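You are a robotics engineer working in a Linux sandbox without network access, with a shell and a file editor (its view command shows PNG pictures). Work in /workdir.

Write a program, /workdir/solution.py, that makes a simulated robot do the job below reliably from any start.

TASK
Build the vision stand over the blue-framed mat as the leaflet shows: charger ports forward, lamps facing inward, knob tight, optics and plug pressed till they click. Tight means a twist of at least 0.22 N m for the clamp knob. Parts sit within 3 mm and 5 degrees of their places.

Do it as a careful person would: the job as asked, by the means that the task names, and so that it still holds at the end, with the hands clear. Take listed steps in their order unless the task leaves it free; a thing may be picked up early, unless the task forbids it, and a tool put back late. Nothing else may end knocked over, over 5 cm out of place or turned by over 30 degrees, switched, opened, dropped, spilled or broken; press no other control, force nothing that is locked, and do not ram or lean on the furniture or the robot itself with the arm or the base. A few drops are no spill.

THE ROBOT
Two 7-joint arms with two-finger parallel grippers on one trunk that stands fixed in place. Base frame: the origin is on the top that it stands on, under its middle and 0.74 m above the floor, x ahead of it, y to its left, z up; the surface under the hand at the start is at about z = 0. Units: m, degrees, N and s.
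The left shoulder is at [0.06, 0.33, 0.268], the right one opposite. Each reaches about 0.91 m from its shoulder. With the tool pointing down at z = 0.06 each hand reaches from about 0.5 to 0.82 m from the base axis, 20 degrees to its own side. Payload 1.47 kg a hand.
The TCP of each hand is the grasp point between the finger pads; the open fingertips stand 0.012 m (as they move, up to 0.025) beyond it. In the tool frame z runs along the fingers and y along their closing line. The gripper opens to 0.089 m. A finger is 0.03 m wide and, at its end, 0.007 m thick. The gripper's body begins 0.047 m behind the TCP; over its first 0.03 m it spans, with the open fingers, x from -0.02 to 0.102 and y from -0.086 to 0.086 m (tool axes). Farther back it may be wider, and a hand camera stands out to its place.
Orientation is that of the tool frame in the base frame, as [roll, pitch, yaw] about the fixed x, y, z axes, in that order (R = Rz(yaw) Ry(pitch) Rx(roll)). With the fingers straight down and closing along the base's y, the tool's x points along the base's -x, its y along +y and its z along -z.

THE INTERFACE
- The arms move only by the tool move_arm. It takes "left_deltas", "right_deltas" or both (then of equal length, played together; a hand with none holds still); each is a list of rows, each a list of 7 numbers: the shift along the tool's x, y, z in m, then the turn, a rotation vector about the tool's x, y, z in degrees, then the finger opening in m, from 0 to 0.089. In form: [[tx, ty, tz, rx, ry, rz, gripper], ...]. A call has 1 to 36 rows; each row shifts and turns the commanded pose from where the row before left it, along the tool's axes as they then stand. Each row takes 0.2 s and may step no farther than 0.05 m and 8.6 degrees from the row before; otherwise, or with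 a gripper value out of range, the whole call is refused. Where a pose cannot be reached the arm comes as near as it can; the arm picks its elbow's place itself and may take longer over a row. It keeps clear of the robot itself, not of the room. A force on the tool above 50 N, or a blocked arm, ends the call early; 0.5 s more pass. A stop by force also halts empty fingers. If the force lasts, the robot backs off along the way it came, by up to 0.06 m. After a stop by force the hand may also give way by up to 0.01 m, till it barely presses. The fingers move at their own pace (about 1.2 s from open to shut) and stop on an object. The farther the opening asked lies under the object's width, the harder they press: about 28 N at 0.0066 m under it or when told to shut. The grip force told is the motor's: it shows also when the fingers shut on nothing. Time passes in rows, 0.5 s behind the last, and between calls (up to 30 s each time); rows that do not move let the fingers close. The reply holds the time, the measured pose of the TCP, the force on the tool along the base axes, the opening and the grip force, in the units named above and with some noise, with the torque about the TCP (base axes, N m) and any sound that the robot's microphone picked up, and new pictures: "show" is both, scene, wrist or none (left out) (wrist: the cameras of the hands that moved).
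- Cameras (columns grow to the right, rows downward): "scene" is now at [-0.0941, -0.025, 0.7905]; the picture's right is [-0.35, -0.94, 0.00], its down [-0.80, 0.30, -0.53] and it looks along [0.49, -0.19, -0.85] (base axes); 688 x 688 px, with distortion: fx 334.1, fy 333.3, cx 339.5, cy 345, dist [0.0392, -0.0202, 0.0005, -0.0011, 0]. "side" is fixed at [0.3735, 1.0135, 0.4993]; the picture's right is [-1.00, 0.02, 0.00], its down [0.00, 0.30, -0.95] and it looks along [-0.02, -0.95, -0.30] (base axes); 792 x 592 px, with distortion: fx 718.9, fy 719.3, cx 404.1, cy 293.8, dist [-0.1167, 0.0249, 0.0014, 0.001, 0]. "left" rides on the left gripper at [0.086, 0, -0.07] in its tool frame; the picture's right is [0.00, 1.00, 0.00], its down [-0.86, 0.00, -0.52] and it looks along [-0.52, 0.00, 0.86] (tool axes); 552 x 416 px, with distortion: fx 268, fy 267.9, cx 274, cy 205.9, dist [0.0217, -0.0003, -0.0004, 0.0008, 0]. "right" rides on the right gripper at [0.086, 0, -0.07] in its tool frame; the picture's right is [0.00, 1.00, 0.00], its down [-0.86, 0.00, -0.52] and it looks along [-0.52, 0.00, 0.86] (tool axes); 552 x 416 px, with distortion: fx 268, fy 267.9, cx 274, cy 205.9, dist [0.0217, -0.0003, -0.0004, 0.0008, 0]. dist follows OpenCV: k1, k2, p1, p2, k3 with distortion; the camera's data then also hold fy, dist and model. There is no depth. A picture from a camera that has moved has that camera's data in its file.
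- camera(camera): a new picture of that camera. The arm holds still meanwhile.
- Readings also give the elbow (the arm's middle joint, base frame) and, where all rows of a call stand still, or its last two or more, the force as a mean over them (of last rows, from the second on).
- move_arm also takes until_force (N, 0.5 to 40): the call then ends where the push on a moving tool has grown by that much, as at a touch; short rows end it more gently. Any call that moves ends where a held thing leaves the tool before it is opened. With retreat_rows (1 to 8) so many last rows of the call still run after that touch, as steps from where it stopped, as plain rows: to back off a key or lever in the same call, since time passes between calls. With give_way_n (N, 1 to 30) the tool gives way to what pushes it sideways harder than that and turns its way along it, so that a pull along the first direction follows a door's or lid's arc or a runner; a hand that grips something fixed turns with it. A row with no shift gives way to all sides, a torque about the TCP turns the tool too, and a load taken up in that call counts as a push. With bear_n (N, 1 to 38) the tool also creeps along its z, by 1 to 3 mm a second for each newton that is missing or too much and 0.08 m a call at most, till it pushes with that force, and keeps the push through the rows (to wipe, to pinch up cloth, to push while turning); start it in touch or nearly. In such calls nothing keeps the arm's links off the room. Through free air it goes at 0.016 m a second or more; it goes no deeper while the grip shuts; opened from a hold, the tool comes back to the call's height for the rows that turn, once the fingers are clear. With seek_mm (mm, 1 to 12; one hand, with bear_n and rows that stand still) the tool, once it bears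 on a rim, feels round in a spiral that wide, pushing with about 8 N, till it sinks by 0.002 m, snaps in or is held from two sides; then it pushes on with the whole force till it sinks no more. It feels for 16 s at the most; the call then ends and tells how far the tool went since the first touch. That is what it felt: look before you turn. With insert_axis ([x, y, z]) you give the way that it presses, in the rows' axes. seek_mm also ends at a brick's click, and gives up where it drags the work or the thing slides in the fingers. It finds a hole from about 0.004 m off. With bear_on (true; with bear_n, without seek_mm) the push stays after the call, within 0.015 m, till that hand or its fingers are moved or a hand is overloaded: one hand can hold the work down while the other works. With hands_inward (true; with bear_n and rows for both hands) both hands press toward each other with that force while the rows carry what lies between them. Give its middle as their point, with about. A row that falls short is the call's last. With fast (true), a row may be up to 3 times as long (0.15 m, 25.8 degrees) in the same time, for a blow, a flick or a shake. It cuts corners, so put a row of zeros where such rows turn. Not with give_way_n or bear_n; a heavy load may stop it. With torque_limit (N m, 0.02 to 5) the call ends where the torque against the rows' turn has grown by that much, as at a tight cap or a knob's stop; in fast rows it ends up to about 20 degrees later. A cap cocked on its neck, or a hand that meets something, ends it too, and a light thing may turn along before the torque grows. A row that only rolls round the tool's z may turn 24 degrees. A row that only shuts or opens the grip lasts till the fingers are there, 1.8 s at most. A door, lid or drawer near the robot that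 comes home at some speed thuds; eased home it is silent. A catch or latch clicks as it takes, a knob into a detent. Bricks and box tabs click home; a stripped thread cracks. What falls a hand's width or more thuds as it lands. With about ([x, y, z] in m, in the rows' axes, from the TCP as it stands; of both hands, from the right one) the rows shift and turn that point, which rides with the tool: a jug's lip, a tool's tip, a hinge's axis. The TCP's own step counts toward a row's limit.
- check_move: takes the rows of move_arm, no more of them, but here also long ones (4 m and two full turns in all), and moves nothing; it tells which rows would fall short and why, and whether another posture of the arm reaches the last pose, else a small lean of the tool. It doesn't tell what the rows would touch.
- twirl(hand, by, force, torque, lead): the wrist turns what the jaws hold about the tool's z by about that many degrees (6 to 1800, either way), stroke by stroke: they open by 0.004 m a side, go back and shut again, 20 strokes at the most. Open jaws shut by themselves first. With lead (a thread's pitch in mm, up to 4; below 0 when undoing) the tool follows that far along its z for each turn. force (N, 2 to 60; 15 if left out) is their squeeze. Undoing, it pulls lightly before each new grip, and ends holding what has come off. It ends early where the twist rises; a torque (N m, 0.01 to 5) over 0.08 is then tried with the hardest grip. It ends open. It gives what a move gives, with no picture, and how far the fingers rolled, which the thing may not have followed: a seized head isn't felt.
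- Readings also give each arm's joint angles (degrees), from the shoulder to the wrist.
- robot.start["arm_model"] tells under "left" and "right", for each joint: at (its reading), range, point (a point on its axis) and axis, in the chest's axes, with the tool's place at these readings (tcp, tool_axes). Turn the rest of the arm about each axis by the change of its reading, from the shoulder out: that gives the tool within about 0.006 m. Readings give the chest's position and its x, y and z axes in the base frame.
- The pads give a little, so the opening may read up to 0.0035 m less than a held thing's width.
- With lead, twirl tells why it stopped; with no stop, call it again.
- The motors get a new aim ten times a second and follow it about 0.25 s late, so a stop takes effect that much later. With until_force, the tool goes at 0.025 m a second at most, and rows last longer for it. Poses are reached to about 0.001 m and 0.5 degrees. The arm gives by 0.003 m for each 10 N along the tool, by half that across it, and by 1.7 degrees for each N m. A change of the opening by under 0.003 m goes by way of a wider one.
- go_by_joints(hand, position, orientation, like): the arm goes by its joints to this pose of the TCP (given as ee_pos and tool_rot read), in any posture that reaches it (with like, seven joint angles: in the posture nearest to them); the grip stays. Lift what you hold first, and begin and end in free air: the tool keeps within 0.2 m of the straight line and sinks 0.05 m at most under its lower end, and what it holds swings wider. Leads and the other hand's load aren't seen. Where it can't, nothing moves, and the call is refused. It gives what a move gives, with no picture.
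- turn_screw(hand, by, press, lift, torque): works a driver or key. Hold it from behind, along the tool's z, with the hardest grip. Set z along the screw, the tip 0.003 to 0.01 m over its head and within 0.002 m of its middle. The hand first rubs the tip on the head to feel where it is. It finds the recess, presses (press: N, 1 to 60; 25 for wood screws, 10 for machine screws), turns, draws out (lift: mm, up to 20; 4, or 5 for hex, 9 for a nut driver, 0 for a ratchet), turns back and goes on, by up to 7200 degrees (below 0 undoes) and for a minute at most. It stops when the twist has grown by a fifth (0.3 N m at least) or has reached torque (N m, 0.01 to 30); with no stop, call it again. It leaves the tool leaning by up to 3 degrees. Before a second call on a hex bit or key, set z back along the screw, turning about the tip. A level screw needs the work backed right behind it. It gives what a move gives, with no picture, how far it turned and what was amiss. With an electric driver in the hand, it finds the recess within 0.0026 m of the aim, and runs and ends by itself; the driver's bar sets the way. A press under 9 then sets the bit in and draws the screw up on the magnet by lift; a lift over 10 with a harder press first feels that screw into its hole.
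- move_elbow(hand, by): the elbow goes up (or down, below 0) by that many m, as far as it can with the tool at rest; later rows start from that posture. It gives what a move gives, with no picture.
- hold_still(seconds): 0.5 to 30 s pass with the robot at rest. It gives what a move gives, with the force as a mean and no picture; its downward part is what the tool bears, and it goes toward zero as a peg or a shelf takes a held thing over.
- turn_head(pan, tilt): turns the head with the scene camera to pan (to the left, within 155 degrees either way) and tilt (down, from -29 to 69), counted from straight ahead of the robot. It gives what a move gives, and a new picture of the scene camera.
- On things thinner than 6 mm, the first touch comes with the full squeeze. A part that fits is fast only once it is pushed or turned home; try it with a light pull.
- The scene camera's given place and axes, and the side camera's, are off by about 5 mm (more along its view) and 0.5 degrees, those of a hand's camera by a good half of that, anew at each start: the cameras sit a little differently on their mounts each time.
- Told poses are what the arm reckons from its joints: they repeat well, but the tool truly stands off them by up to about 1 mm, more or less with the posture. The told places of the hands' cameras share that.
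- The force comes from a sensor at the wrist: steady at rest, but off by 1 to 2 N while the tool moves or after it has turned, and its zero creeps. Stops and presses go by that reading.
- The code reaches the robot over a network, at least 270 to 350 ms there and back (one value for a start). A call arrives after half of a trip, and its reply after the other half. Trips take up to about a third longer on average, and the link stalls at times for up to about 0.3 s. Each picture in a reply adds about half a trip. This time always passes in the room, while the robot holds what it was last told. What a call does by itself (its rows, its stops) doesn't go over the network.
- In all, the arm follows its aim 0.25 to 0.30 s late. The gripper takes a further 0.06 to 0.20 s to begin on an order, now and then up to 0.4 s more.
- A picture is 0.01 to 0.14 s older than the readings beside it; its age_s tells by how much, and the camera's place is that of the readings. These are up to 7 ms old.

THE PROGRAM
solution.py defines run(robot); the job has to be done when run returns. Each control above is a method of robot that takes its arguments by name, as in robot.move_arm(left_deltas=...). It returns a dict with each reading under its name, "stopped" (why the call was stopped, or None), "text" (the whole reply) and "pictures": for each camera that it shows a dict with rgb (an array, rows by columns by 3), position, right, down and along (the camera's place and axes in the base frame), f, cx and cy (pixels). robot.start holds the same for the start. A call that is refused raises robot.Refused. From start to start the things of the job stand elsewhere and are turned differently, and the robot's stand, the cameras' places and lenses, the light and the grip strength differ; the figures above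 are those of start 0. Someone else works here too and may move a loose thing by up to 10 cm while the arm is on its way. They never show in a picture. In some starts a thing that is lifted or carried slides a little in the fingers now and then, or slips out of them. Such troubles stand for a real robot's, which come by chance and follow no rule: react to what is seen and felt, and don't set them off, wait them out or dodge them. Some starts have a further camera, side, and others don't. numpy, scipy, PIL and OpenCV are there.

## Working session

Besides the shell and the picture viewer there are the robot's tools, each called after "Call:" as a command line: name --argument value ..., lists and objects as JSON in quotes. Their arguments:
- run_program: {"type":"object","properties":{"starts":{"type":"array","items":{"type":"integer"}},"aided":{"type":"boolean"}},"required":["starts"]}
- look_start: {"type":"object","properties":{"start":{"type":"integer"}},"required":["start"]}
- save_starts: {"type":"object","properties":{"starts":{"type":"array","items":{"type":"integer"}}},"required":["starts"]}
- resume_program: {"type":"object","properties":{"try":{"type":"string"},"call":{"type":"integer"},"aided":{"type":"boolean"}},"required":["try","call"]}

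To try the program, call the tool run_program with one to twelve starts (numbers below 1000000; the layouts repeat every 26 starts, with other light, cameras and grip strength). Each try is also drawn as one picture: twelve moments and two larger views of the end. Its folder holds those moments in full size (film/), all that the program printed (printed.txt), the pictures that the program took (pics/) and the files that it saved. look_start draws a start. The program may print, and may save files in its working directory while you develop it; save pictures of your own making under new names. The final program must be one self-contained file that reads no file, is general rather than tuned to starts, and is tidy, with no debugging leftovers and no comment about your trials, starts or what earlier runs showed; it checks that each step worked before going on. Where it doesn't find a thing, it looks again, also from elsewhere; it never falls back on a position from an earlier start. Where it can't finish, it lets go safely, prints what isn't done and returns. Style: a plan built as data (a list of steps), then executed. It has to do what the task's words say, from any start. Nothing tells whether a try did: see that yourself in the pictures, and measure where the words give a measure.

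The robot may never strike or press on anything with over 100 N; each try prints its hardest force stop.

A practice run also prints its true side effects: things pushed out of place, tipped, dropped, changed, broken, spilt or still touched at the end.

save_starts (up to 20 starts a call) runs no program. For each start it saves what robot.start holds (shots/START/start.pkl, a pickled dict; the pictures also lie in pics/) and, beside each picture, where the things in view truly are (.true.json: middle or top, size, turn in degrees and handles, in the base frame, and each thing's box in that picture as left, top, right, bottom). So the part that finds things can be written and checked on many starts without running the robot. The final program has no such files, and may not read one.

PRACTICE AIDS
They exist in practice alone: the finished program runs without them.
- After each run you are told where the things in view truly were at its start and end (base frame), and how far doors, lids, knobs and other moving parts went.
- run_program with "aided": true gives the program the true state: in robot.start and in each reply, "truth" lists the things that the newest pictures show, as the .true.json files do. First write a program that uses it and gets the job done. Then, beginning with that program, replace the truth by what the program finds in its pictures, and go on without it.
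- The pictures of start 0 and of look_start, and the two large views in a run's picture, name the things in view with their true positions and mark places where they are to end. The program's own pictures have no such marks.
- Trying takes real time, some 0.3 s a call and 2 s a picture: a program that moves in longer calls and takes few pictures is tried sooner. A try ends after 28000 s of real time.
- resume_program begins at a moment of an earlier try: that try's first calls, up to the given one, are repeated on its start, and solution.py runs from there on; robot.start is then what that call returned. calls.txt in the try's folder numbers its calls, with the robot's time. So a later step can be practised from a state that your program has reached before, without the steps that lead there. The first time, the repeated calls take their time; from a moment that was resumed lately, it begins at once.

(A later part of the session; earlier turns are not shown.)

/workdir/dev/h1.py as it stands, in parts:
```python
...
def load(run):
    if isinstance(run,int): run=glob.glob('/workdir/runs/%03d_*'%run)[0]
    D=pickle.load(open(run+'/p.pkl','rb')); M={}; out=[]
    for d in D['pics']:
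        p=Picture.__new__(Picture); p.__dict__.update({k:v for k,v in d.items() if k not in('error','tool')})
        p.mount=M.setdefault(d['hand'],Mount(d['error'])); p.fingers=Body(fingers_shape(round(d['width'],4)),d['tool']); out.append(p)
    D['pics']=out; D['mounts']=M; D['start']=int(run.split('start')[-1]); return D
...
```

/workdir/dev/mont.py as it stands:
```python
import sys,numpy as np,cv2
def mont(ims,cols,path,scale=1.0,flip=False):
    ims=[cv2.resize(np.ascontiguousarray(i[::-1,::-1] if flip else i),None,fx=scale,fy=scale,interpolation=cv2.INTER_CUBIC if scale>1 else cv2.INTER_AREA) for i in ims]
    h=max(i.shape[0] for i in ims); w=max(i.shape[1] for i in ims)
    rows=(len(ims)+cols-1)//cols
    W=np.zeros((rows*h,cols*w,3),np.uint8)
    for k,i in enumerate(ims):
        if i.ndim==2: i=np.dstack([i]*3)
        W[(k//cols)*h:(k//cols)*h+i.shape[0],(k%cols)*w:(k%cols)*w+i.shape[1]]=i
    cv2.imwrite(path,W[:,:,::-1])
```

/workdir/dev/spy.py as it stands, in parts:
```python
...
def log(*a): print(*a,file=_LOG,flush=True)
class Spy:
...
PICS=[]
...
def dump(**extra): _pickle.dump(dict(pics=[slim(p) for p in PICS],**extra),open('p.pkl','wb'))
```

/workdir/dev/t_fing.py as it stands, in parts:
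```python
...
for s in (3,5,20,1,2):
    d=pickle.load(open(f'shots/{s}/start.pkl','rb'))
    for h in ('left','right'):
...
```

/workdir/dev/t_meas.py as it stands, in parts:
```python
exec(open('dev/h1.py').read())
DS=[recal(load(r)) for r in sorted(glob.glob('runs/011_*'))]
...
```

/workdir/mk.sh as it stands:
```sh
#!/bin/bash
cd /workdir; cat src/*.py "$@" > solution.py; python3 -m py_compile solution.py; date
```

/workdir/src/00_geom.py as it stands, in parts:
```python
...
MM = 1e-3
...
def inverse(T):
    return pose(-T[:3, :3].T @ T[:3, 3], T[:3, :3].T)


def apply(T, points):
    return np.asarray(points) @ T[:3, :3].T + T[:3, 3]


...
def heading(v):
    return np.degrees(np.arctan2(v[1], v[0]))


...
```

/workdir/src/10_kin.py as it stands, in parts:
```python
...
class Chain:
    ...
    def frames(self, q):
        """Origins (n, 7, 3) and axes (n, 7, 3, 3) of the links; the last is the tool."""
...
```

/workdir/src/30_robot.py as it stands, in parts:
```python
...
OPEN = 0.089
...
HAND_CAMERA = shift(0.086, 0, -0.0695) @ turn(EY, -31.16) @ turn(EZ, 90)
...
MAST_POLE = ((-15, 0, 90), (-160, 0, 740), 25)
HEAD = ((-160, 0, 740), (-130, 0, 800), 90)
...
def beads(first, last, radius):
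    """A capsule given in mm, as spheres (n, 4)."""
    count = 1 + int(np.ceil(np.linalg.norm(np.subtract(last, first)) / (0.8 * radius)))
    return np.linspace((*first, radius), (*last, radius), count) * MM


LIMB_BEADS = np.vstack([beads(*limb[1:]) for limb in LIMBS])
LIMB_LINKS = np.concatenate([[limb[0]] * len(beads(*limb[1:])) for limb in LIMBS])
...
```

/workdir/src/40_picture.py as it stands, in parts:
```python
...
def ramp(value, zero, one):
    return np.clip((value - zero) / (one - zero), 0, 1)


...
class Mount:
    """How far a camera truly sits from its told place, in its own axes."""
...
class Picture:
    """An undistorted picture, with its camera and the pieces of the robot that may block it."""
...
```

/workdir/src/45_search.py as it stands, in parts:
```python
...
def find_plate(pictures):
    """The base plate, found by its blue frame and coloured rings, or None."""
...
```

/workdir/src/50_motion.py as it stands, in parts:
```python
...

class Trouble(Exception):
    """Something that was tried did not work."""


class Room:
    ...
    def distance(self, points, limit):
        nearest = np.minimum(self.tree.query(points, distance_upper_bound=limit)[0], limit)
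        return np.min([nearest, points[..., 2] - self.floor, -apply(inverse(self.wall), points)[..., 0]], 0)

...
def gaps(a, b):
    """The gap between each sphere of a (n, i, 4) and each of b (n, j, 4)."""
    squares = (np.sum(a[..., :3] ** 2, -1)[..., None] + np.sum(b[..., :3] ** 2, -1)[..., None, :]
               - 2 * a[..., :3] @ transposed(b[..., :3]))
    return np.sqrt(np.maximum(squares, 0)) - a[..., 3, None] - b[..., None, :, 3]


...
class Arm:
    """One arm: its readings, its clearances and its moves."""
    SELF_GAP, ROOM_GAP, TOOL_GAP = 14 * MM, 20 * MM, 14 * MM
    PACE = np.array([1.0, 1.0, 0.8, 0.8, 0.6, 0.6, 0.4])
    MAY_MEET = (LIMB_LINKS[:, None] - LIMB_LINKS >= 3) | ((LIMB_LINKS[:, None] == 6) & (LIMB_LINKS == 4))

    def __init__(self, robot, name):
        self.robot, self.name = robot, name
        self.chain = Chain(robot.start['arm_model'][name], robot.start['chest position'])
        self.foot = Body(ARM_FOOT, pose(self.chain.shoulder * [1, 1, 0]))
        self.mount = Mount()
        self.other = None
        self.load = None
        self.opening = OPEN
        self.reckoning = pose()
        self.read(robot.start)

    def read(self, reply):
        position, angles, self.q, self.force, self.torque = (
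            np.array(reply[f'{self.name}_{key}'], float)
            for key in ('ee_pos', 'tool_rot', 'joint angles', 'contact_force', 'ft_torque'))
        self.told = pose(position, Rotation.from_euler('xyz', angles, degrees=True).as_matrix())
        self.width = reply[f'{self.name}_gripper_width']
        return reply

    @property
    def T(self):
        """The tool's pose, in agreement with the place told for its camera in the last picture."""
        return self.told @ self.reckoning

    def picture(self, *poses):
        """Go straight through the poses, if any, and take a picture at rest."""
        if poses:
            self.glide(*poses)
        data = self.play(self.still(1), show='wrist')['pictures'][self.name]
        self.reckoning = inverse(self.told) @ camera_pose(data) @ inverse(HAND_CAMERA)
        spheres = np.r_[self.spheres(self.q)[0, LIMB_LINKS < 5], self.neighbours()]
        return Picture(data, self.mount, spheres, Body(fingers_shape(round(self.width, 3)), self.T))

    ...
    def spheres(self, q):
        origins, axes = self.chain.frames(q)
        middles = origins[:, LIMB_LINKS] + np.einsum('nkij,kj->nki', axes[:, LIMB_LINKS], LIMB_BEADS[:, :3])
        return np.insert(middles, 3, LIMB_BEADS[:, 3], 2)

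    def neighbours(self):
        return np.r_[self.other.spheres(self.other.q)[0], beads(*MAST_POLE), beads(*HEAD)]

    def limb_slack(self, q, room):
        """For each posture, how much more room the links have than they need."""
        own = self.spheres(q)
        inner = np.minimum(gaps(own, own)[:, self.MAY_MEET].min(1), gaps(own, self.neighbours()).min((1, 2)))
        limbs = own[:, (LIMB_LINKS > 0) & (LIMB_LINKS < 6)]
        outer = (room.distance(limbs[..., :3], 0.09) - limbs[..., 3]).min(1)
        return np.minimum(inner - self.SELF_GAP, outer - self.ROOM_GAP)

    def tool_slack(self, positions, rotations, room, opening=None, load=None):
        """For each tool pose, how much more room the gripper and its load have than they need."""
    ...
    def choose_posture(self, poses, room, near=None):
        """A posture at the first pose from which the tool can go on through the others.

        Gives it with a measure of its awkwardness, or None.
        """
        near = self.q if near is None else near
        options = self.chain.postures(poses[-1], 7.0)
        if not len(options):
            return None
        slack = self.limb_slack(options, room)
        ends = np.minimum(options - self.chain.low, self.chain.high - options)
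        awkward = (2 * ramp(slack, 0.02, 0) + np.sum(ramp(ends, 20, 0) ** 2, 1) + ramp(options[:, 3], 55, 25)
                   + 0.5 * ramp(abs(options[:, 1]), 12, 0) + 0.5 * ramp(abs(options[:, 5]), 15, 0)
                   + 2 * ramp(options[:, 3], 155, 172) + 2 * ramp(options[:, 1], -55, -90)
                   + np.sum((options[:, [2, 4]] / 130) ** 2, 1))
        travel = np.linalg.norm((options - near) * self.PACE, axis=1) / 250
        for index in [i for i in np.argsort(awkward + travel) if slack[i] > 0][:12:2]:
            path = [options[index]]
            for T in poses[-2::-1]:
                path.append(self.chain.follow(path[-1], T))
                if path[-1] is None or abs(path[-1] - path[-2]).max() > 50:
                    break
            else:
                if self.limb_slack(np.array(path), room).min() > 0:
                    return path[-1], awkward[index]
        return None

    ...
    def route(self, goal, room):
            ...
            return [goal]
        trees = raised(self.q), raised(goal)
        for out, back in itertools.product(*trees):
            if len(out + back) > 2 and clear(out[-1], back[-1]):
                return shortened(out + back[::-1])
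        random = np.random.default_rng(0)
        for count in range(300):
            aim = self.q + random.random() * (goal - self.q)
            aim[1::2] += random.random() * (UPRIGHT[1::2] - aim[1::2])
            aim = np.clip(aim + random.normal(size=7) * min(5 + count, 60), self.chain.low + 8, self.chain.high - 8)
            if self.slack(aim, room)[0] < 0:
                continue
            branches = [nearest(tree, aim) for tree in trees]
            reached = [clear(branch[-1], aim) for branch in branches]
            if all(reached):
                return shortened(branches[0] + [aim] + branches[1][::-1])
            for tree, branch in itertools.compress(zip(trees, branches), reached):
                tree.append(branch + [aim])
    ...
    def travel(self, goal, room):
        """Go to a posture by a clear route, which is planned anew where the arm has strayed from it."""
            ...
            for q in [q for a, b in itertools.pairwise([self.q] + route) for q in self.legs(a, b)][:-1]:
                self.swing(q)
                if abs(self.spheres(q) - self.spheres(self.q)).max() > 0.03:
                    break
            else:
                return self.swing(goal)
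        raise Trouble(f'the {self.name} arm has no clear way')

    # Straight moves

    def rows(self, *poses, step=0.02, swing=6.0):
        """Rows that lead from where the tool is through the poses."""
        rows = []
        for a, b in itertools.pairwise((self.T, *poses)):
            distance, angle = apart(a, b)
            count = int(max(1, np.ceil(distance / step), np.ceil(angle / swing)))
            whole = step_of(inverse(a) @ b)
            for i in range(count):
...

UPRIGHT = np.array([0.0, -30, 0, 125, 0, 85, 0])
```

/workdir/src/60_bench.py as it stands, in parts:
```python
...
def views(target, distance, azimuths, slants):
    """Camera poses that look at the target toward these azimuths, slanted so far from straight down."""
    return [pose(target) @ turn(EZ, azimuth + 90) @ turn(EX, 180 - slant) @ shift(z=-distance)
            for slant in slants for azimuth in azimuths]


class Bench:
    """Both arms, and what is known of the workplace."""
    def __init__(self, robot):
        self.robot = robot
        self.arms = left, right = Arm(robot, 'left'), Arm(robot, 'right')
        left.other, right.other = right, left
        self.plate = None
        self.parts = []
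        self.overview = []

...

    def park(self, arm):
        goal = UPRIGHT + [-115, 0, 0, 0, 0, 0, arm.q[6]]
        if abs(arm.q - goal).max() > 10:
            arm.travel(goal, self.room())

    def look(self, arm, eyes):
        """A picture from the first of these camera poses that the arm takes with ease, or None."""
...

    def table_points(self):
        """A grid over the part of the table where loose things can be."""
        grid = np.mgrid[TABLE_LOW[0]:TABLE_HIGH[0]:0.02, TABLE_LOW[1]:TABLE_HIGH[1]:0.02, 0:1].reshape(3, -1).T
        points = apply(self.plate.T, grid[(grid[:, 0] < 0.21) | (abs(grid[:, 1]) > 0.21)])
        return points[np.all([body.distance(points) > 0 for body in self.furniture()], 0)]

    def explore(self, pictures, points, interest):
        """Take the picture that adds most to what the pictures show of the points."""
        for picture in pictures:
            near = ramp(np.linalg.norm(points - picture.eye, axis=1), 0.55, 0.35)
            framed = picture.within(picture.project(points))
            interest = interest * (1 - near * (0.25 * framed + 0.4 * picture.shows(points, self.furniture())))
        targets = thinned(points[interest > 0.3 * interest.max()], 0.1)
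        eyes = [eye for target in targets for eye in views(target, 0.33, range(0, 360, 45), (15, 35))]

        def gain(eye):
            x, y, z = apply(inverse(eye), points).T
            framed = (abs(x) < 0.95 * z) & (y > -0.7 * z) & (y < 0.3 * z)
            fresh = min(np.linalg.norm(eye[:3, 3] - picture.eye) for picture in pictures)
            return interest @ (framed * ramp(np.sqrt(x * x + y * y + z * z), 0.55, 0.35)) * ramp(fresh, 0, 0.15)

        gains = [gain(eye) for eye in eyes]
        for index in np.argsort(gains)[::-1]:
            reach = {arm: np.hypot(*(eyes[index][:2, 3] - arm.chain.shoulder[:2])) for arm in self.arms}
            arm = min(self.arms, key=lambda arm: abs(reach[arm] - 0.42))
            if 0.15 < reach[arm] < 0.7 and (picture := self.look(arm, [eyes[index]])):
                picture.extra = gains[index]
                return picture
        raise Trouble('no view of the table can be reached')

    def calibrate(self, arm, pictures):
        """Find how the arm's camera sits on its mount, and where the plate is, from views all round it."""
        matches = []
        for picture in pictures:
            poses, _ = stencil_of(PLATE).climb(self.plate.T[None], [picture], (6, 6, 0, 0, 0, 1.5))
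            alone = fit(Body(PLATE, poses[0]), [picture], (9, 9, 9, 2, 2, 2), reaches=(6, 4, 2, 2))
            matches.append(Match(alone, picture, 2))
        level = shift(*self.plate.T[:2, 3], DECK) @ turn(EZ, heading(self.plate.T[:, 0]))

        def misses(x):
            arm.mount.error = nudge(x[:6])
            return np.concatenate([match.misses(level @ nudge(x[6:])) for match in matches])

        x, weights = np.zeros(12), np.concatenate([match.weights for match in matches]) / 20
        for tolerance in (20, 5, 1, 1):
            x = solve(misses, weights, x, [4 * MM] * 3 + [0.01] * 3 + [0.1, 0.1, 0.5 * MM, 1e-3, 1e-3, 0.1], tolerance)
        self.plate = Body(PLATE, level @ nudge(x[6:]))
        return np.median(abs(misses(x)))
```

```bash
cd /workdir && cat > dev/t_ref.py <<'E'
exec(open('dev/h1.py').read())
import re
class R: start=pickle.load(open('shots/3/start.pkl','rb'))
B=Bench(R); A=dict(l=B.arms[0],r=B.arms[1]); ok=[]
def rep(a,qs):
    own=a.spheres(qs); o=a.other.spheres(a.other.q)[0]
    g=np.where(a.MAY_MEET,gaps(own,own),9).min(0); i=np.unravel_index(g.argmin(),g.shape)
    h=gaps(own,o).min(0); j=np.unravel_index(h.argmin(),h.shape)
    m=gaps(own,np.r_[beads(*MAST_POLE),beads(*HEAD)]).min(0); k=np.unravel_index(m.argmin(),m.shape)
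    return [round(g.min()*1e3),int(LIMB_LINKS[i[0]]),int(LIMB_LINKS[i[1]])],[round(h.min()*1e3),int(LIMB_LINKS[j[0]]),int(LIMB_LINKS[j[1]])],[round(m.min()*1e3),int(LIMB_LINKS[k[0]]),int(k[1])]
for f in sorted(sum((glob.glob(f'runs/{n}*/log.txt') for n in sys.argv[1:]),[])):
    s=int(f.split('start')[1].split('/')[0])%26; st=pickle.load(open(f'shots/{s}/start.pkl','rb'))
    for a in B.arms: a.read(st)
    for l in open(f):
        m=re.search(r'go_by_joints (.)  REFUSED \[(.*)\]',l)
        if m:
            a=A[m[1]]; q=np.array(m[2].split(),float); line=np.linspace(a.q,q,30); tcp=a.chain.frames(line)[0][:,6]
            print(f[5:16],q.round().astype(int),*rep(a,line),'bulge',round(np.linalg.norm(tcp-np.linspace(tcp[0],tcp[-1],30),axis=1).max()*1e3),'sink',round((min(tcp[0,2],tcp[-1,2])-tcp[:,2].min())*1e3))
        m=re.search(r'go_by_joints (.) .* q\[(.*?)\]',l)
        if m: a=A[m[1]]; a.q=np.array(m[2].split(),float); ok.append(rep(a,a.q))
for k in range(3): print(sorted(o[k] for o in ok)[:12])
E
python3 dev/t_ref.py 011 012
```

```text
011_start10 [ 87  38 -11 100 -35  31 -94] [75, 6, 4] [14, 5, 1] [63, 3, 18] bulge 68 sink 0
011_start11 [  45   50   47   94  -37   66 -158] [74, 6, 4] [25, 5, 1] [164, 6, 0] bulge 55 sink 0
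011_start11 [  28   28   69   77  -66  106 -156] [81, 6, 4] [19, 5, 2] [205, 4, 22] bulge 39 sink 0
011_start16 [  74   50  -13   46   15   88 -122] [74, 6, 4] [18, 6, 1] [110, 3, 15] bulge 16 sink 0
011_start16 [ 51  89  74  47 -49  51 130] [74, 6, 4] [39, 4, 1] [193, 2, 9] bulge 22 sink 0
011_start3/ [  36   50   52   89  -38   73 -158] [74, 6, 4] [61, 5, 3] [204, 1, 11] bulge 54 sink 0
011_start3/ [  64   34   17  101   -7   57 -158] [74, 6, 4] [17, 5, 1] [134, 3, 19] bulge 14 sink 0
011_start3/ [ 167    8  -43  102   -4   59 -130] [79, 6, 4] [242, 5, 3] [31, 5, 24] bulge 47 sink 1
011_start3/ [ 146  -61   -5  102   54   72 -121] [79, 6, 4] [393, 5, 3] [13, 5, 35] bulge 36 sink 0
011_start8/ [ 86  37 -16  80   6  75 158] [74, 6, 4] [36, 5, 1] [149, 3, 20] bulge 13 sink 6
012_start0/ [  73   26  -10   83   11   73 -102] [76, 6, 4] [21, 6, 1] [144, 3, 21] bulge 4 sink 0
012_start1/ [-44  61 -86 148 -38 102 167] [77, 6, 4] [424, 1, 1] [231, 0, 8] bulge 41 sink 0
012_start1/ [-144  -39  -89  104  -51   92  136] [67, 6, 4] [28, 6, 1] [30, 5, 20] bulge 109 sink 0
012_start1/ [-167   11 -106  151  -66  156  129] [43, 6, 4] [91, 5, 1] [25, 5, 15] bulge 40 sink 0
012_start1/ [-135   84  -96  173  -35  110  167] [24, 6, 0] [91, 5, 1] [-53, 5, 11] bulge 33 sink 0
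012_start4/ [  74   25  -10   84   11   72 -102] [76, 6, 4] [18, 6, 1] [144, 3, 21] bulge 4 sink 0
[[31, 4, 0], [35, 4, 0], [36, 6, 0], [42, 6, 1], [53, 4, 1], [56, 6, 0], [56, 6, 0], [56, 6, 0], [57, 6, 4], [59, 4, 1], [59, 5, 0], [61, 6, 4]]
[[16, 5, 1], [17, 4, 1], [19, 5, 1], [22, 5, 1], [23, 5, 1], [24, 4, 1], [24, 5, 1], [27, 5, 1], [27, 5, 1], [28, 5, 1], [29, 4, 1], [29, 6, 1]]
[[13, 5, 35], [20, 5, 36], [22, 4, 20], [25, 5, 15], [29, 5, 9], [30, 4, 14], [34, 4, 15], [34, 4, 15], [35, 5, 13], [36, 4, 10], [36, 4, 15], [36, 6, 2]]
```

```bash
cd /workdir && python3 - <<'E'
p='src/50_motion.py'; s=open(p).read()
s=s.replace("SELF_GAP, ROOM_GAP, TOOL_GAP = 14 * MM, 20 * MM, 14 * MM","SELF_GAP, NEIGHBOUR_GAP, ROOM_GAP, TOOL_GAP = 14 * MM, 42 * MM, 20 * MM, 14 * MM")
s=s.replace("""        inner = np.minimum(gaps(own, own)[:, self.MAY_MEET].min(1), gaps(own, self.neighbours()).min((1, 2)))
        limbs = own[:, (LIMB_LINKS > 0) & (LIMB_LINKS < 6)]
        outer = (room.distance(limbs[..., :3], 0.09) - limbs[..., 3]).min(1)
        return np.minimum(inner - self.SELF_GAP, outer - self.ROOM_GAP)
""","""        limbs = own[:, (LIMB_LINKS > 0) & (LIMB_LINKS < 6)]
        return np.min([gaps(own, own)[:, self.MAY_MEET].min(1) - self.SELF_GAP,
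                       gaps(own, self.neighbours).min((1, 2)) - self.NEIGHBOUR_GAP,
                       (room.distance(limbs[..., :3], 0.09) - limbs[..., 3]).min(1) - self.ROOM_GAP], 0)
""")
s=s.replace('''    def neighbours(self):
        return np.r_[self.other.spheres(self.other.q)[0], beads(*MAST_POLE), beads(*HEAD)]
''','''    @property
    def neighbours(self):
        """The mast, and the other arm where it waits while this one works."""
        return np.r_[self.other.waiting, MAST_BEADS]
''').replace("self.neighbours()]","self.neighbours]")
s=s.replace("""        self.read(robot.start)
""","""        self.read(robot.start)
        self.waiting = self.spheres(self.q)[0]
""")
s=s.replace("""                   + np.sum((options[:, [2, 4]] / 130) ** 2, 1))""","""                   + ramp(abs(options[:, 0]), 115, 160) + np.sum((options[:, [2, 4]] / 120) ** 2, 1))""")
s=s.replace("""            aim[1::2] += random.random() * (UPRIGHT[1::2] - aim[1::2])
            aim = np.clip(aim + random.normal(size=7) * min(5 + count, 60), self.chain.low + 8, self.chain.high - 8)""","""            aim[1:6] += random.random() * (REST[1:6] - aim[1:6])
            aim = np.clip(aim + random.normal(size=7) * (6 + count / 12), self.chain.low + 15, self.chain.high - 15)""")
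s=s.replace("UPRIGHT = np.array([0.0, -30, 0, 125, 0, 85, 0])\n\n\n","")
s=s.replace("class Trouble(","REST = np.array([-115.0, -30, 0, 125, 0, 85, 0])\n\n\nclass Trouble(")
s=s.replace('''    # Straight moves
''','''    def park(self, room):
        if abs(self.q - REST).max() > 20:
            self.travel(REST, room)
        self.waiting = self.spheres(self.q)[0]

    # Straight moves
''')
open(p,'w').write(s)
p='src/30_robot.py'; s=open(p).read()
s=s.replace("LIMB_BEADS = np","MAST_BEADS = np.r_[beads(*MAST_POLE), beads(*HEAD)]\nLIMB_BEADS = np")
open(p,'w').write(s)
p='src/60_bench.py'; s=open(p).read()
a=s.index('    def park('); b=s.index('    def table_points(')
s=s[:a]+'''    def look(self, eyes, arms=None, ease=1.0):
        """A picture from the first of these camera poses that one of the arms takes with ease, or None."""
        room = self.room()
        for eye in eyes:
            T = eye @ inverse(HAND_CAMERA)
            if self.arms[0].tool_slack(T[:3, 3], T[:3, :3], room, OPEN) < 0:
                continue
            options = [(*posture, arm) for arm in arms or self.arms if (posture := arm.choose_posture([T], room))]
            for q, awkward, arm in sorted(options, key=lambda o: o[1] + 0.4 * (o[2] is not self.active)):
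                if awkward < ease:
                    try:
                        self.use(arm).travel(q, room)
                    except Trouble:
                        continue
                    return arm.picture()
        return None

    def use(self, arm):
        arm.other.park(self.room())
        self.active = arm
        return arm

'''+s[b:]
a=s.index('        gains = ['); b=s.index('    def calibrate(')
s=s[:a]+'''        return self.look(sorted(eyes, key=gain, reverse=True))

'''+s[b:]
s=s.replace("        self.plate = None\n","        self.plate = self.active = None\n")
open(p,'w').write(s)
E
cat >> dev/spy.py <<'E'
import traceback as _tb
def guarded(f):
    def run(robot):
        robot=Spy(robot)
        try: f(robot)
        except Exception as e: log(_tb.format_exc()); print('CRASH',repr(e)[:150])
        print(round(_time.time()-robot.t0),round(robot.inside),_time.strftime('%X'))
    return run
E
cat > dev/e10.py <<'E'
@guarded
def run(robot):
    B=Bench(robot)
    B.plate=find_plate([Picture(robot.start['pictures'][c],Mount()) for c in ('scene','left','right')])
    plates={}; TR=[]
    try:
      for arm in B.arms:
        c=B.plate.T[:3,3]; a=heading(c-arm.chain.shoulder); ps=[]; B.use(arm)
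        for da,sl in ((-80,25),(0,42),(80,25),(170,15)):
            p=B.look(views(c,0.32,a+da+np.array([0,-20,20,-40,40]),[sl,sl+10,sl-10]),[arm])
            if p: p.tag='cal'; ps.append(p); TR.append(robot.truth)
        r=B.calibrate(arm,ps); plates[arm.name]=B.plate.T
        print(arm.name,len(ps),round(r,2),end=' ')
      P=B.table_points(); L=apply(inverse(B.plate.T),P)
      for k in range(10):
        p=B.explore(PICS,P,ramp(L[:,1],0.48,0.36)*ramp(L[:,0],-0.4,-0.3)); p.tag='sur'; TR.append(robot.truth); print(p.hand[0],end='')
    finally:
        dump(plate=B.plate.T,plates=plates,truth=TR)
E
./mk.sh dev/spy.py dev/e10.py
```

```text
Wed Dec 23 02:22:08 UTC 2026
```

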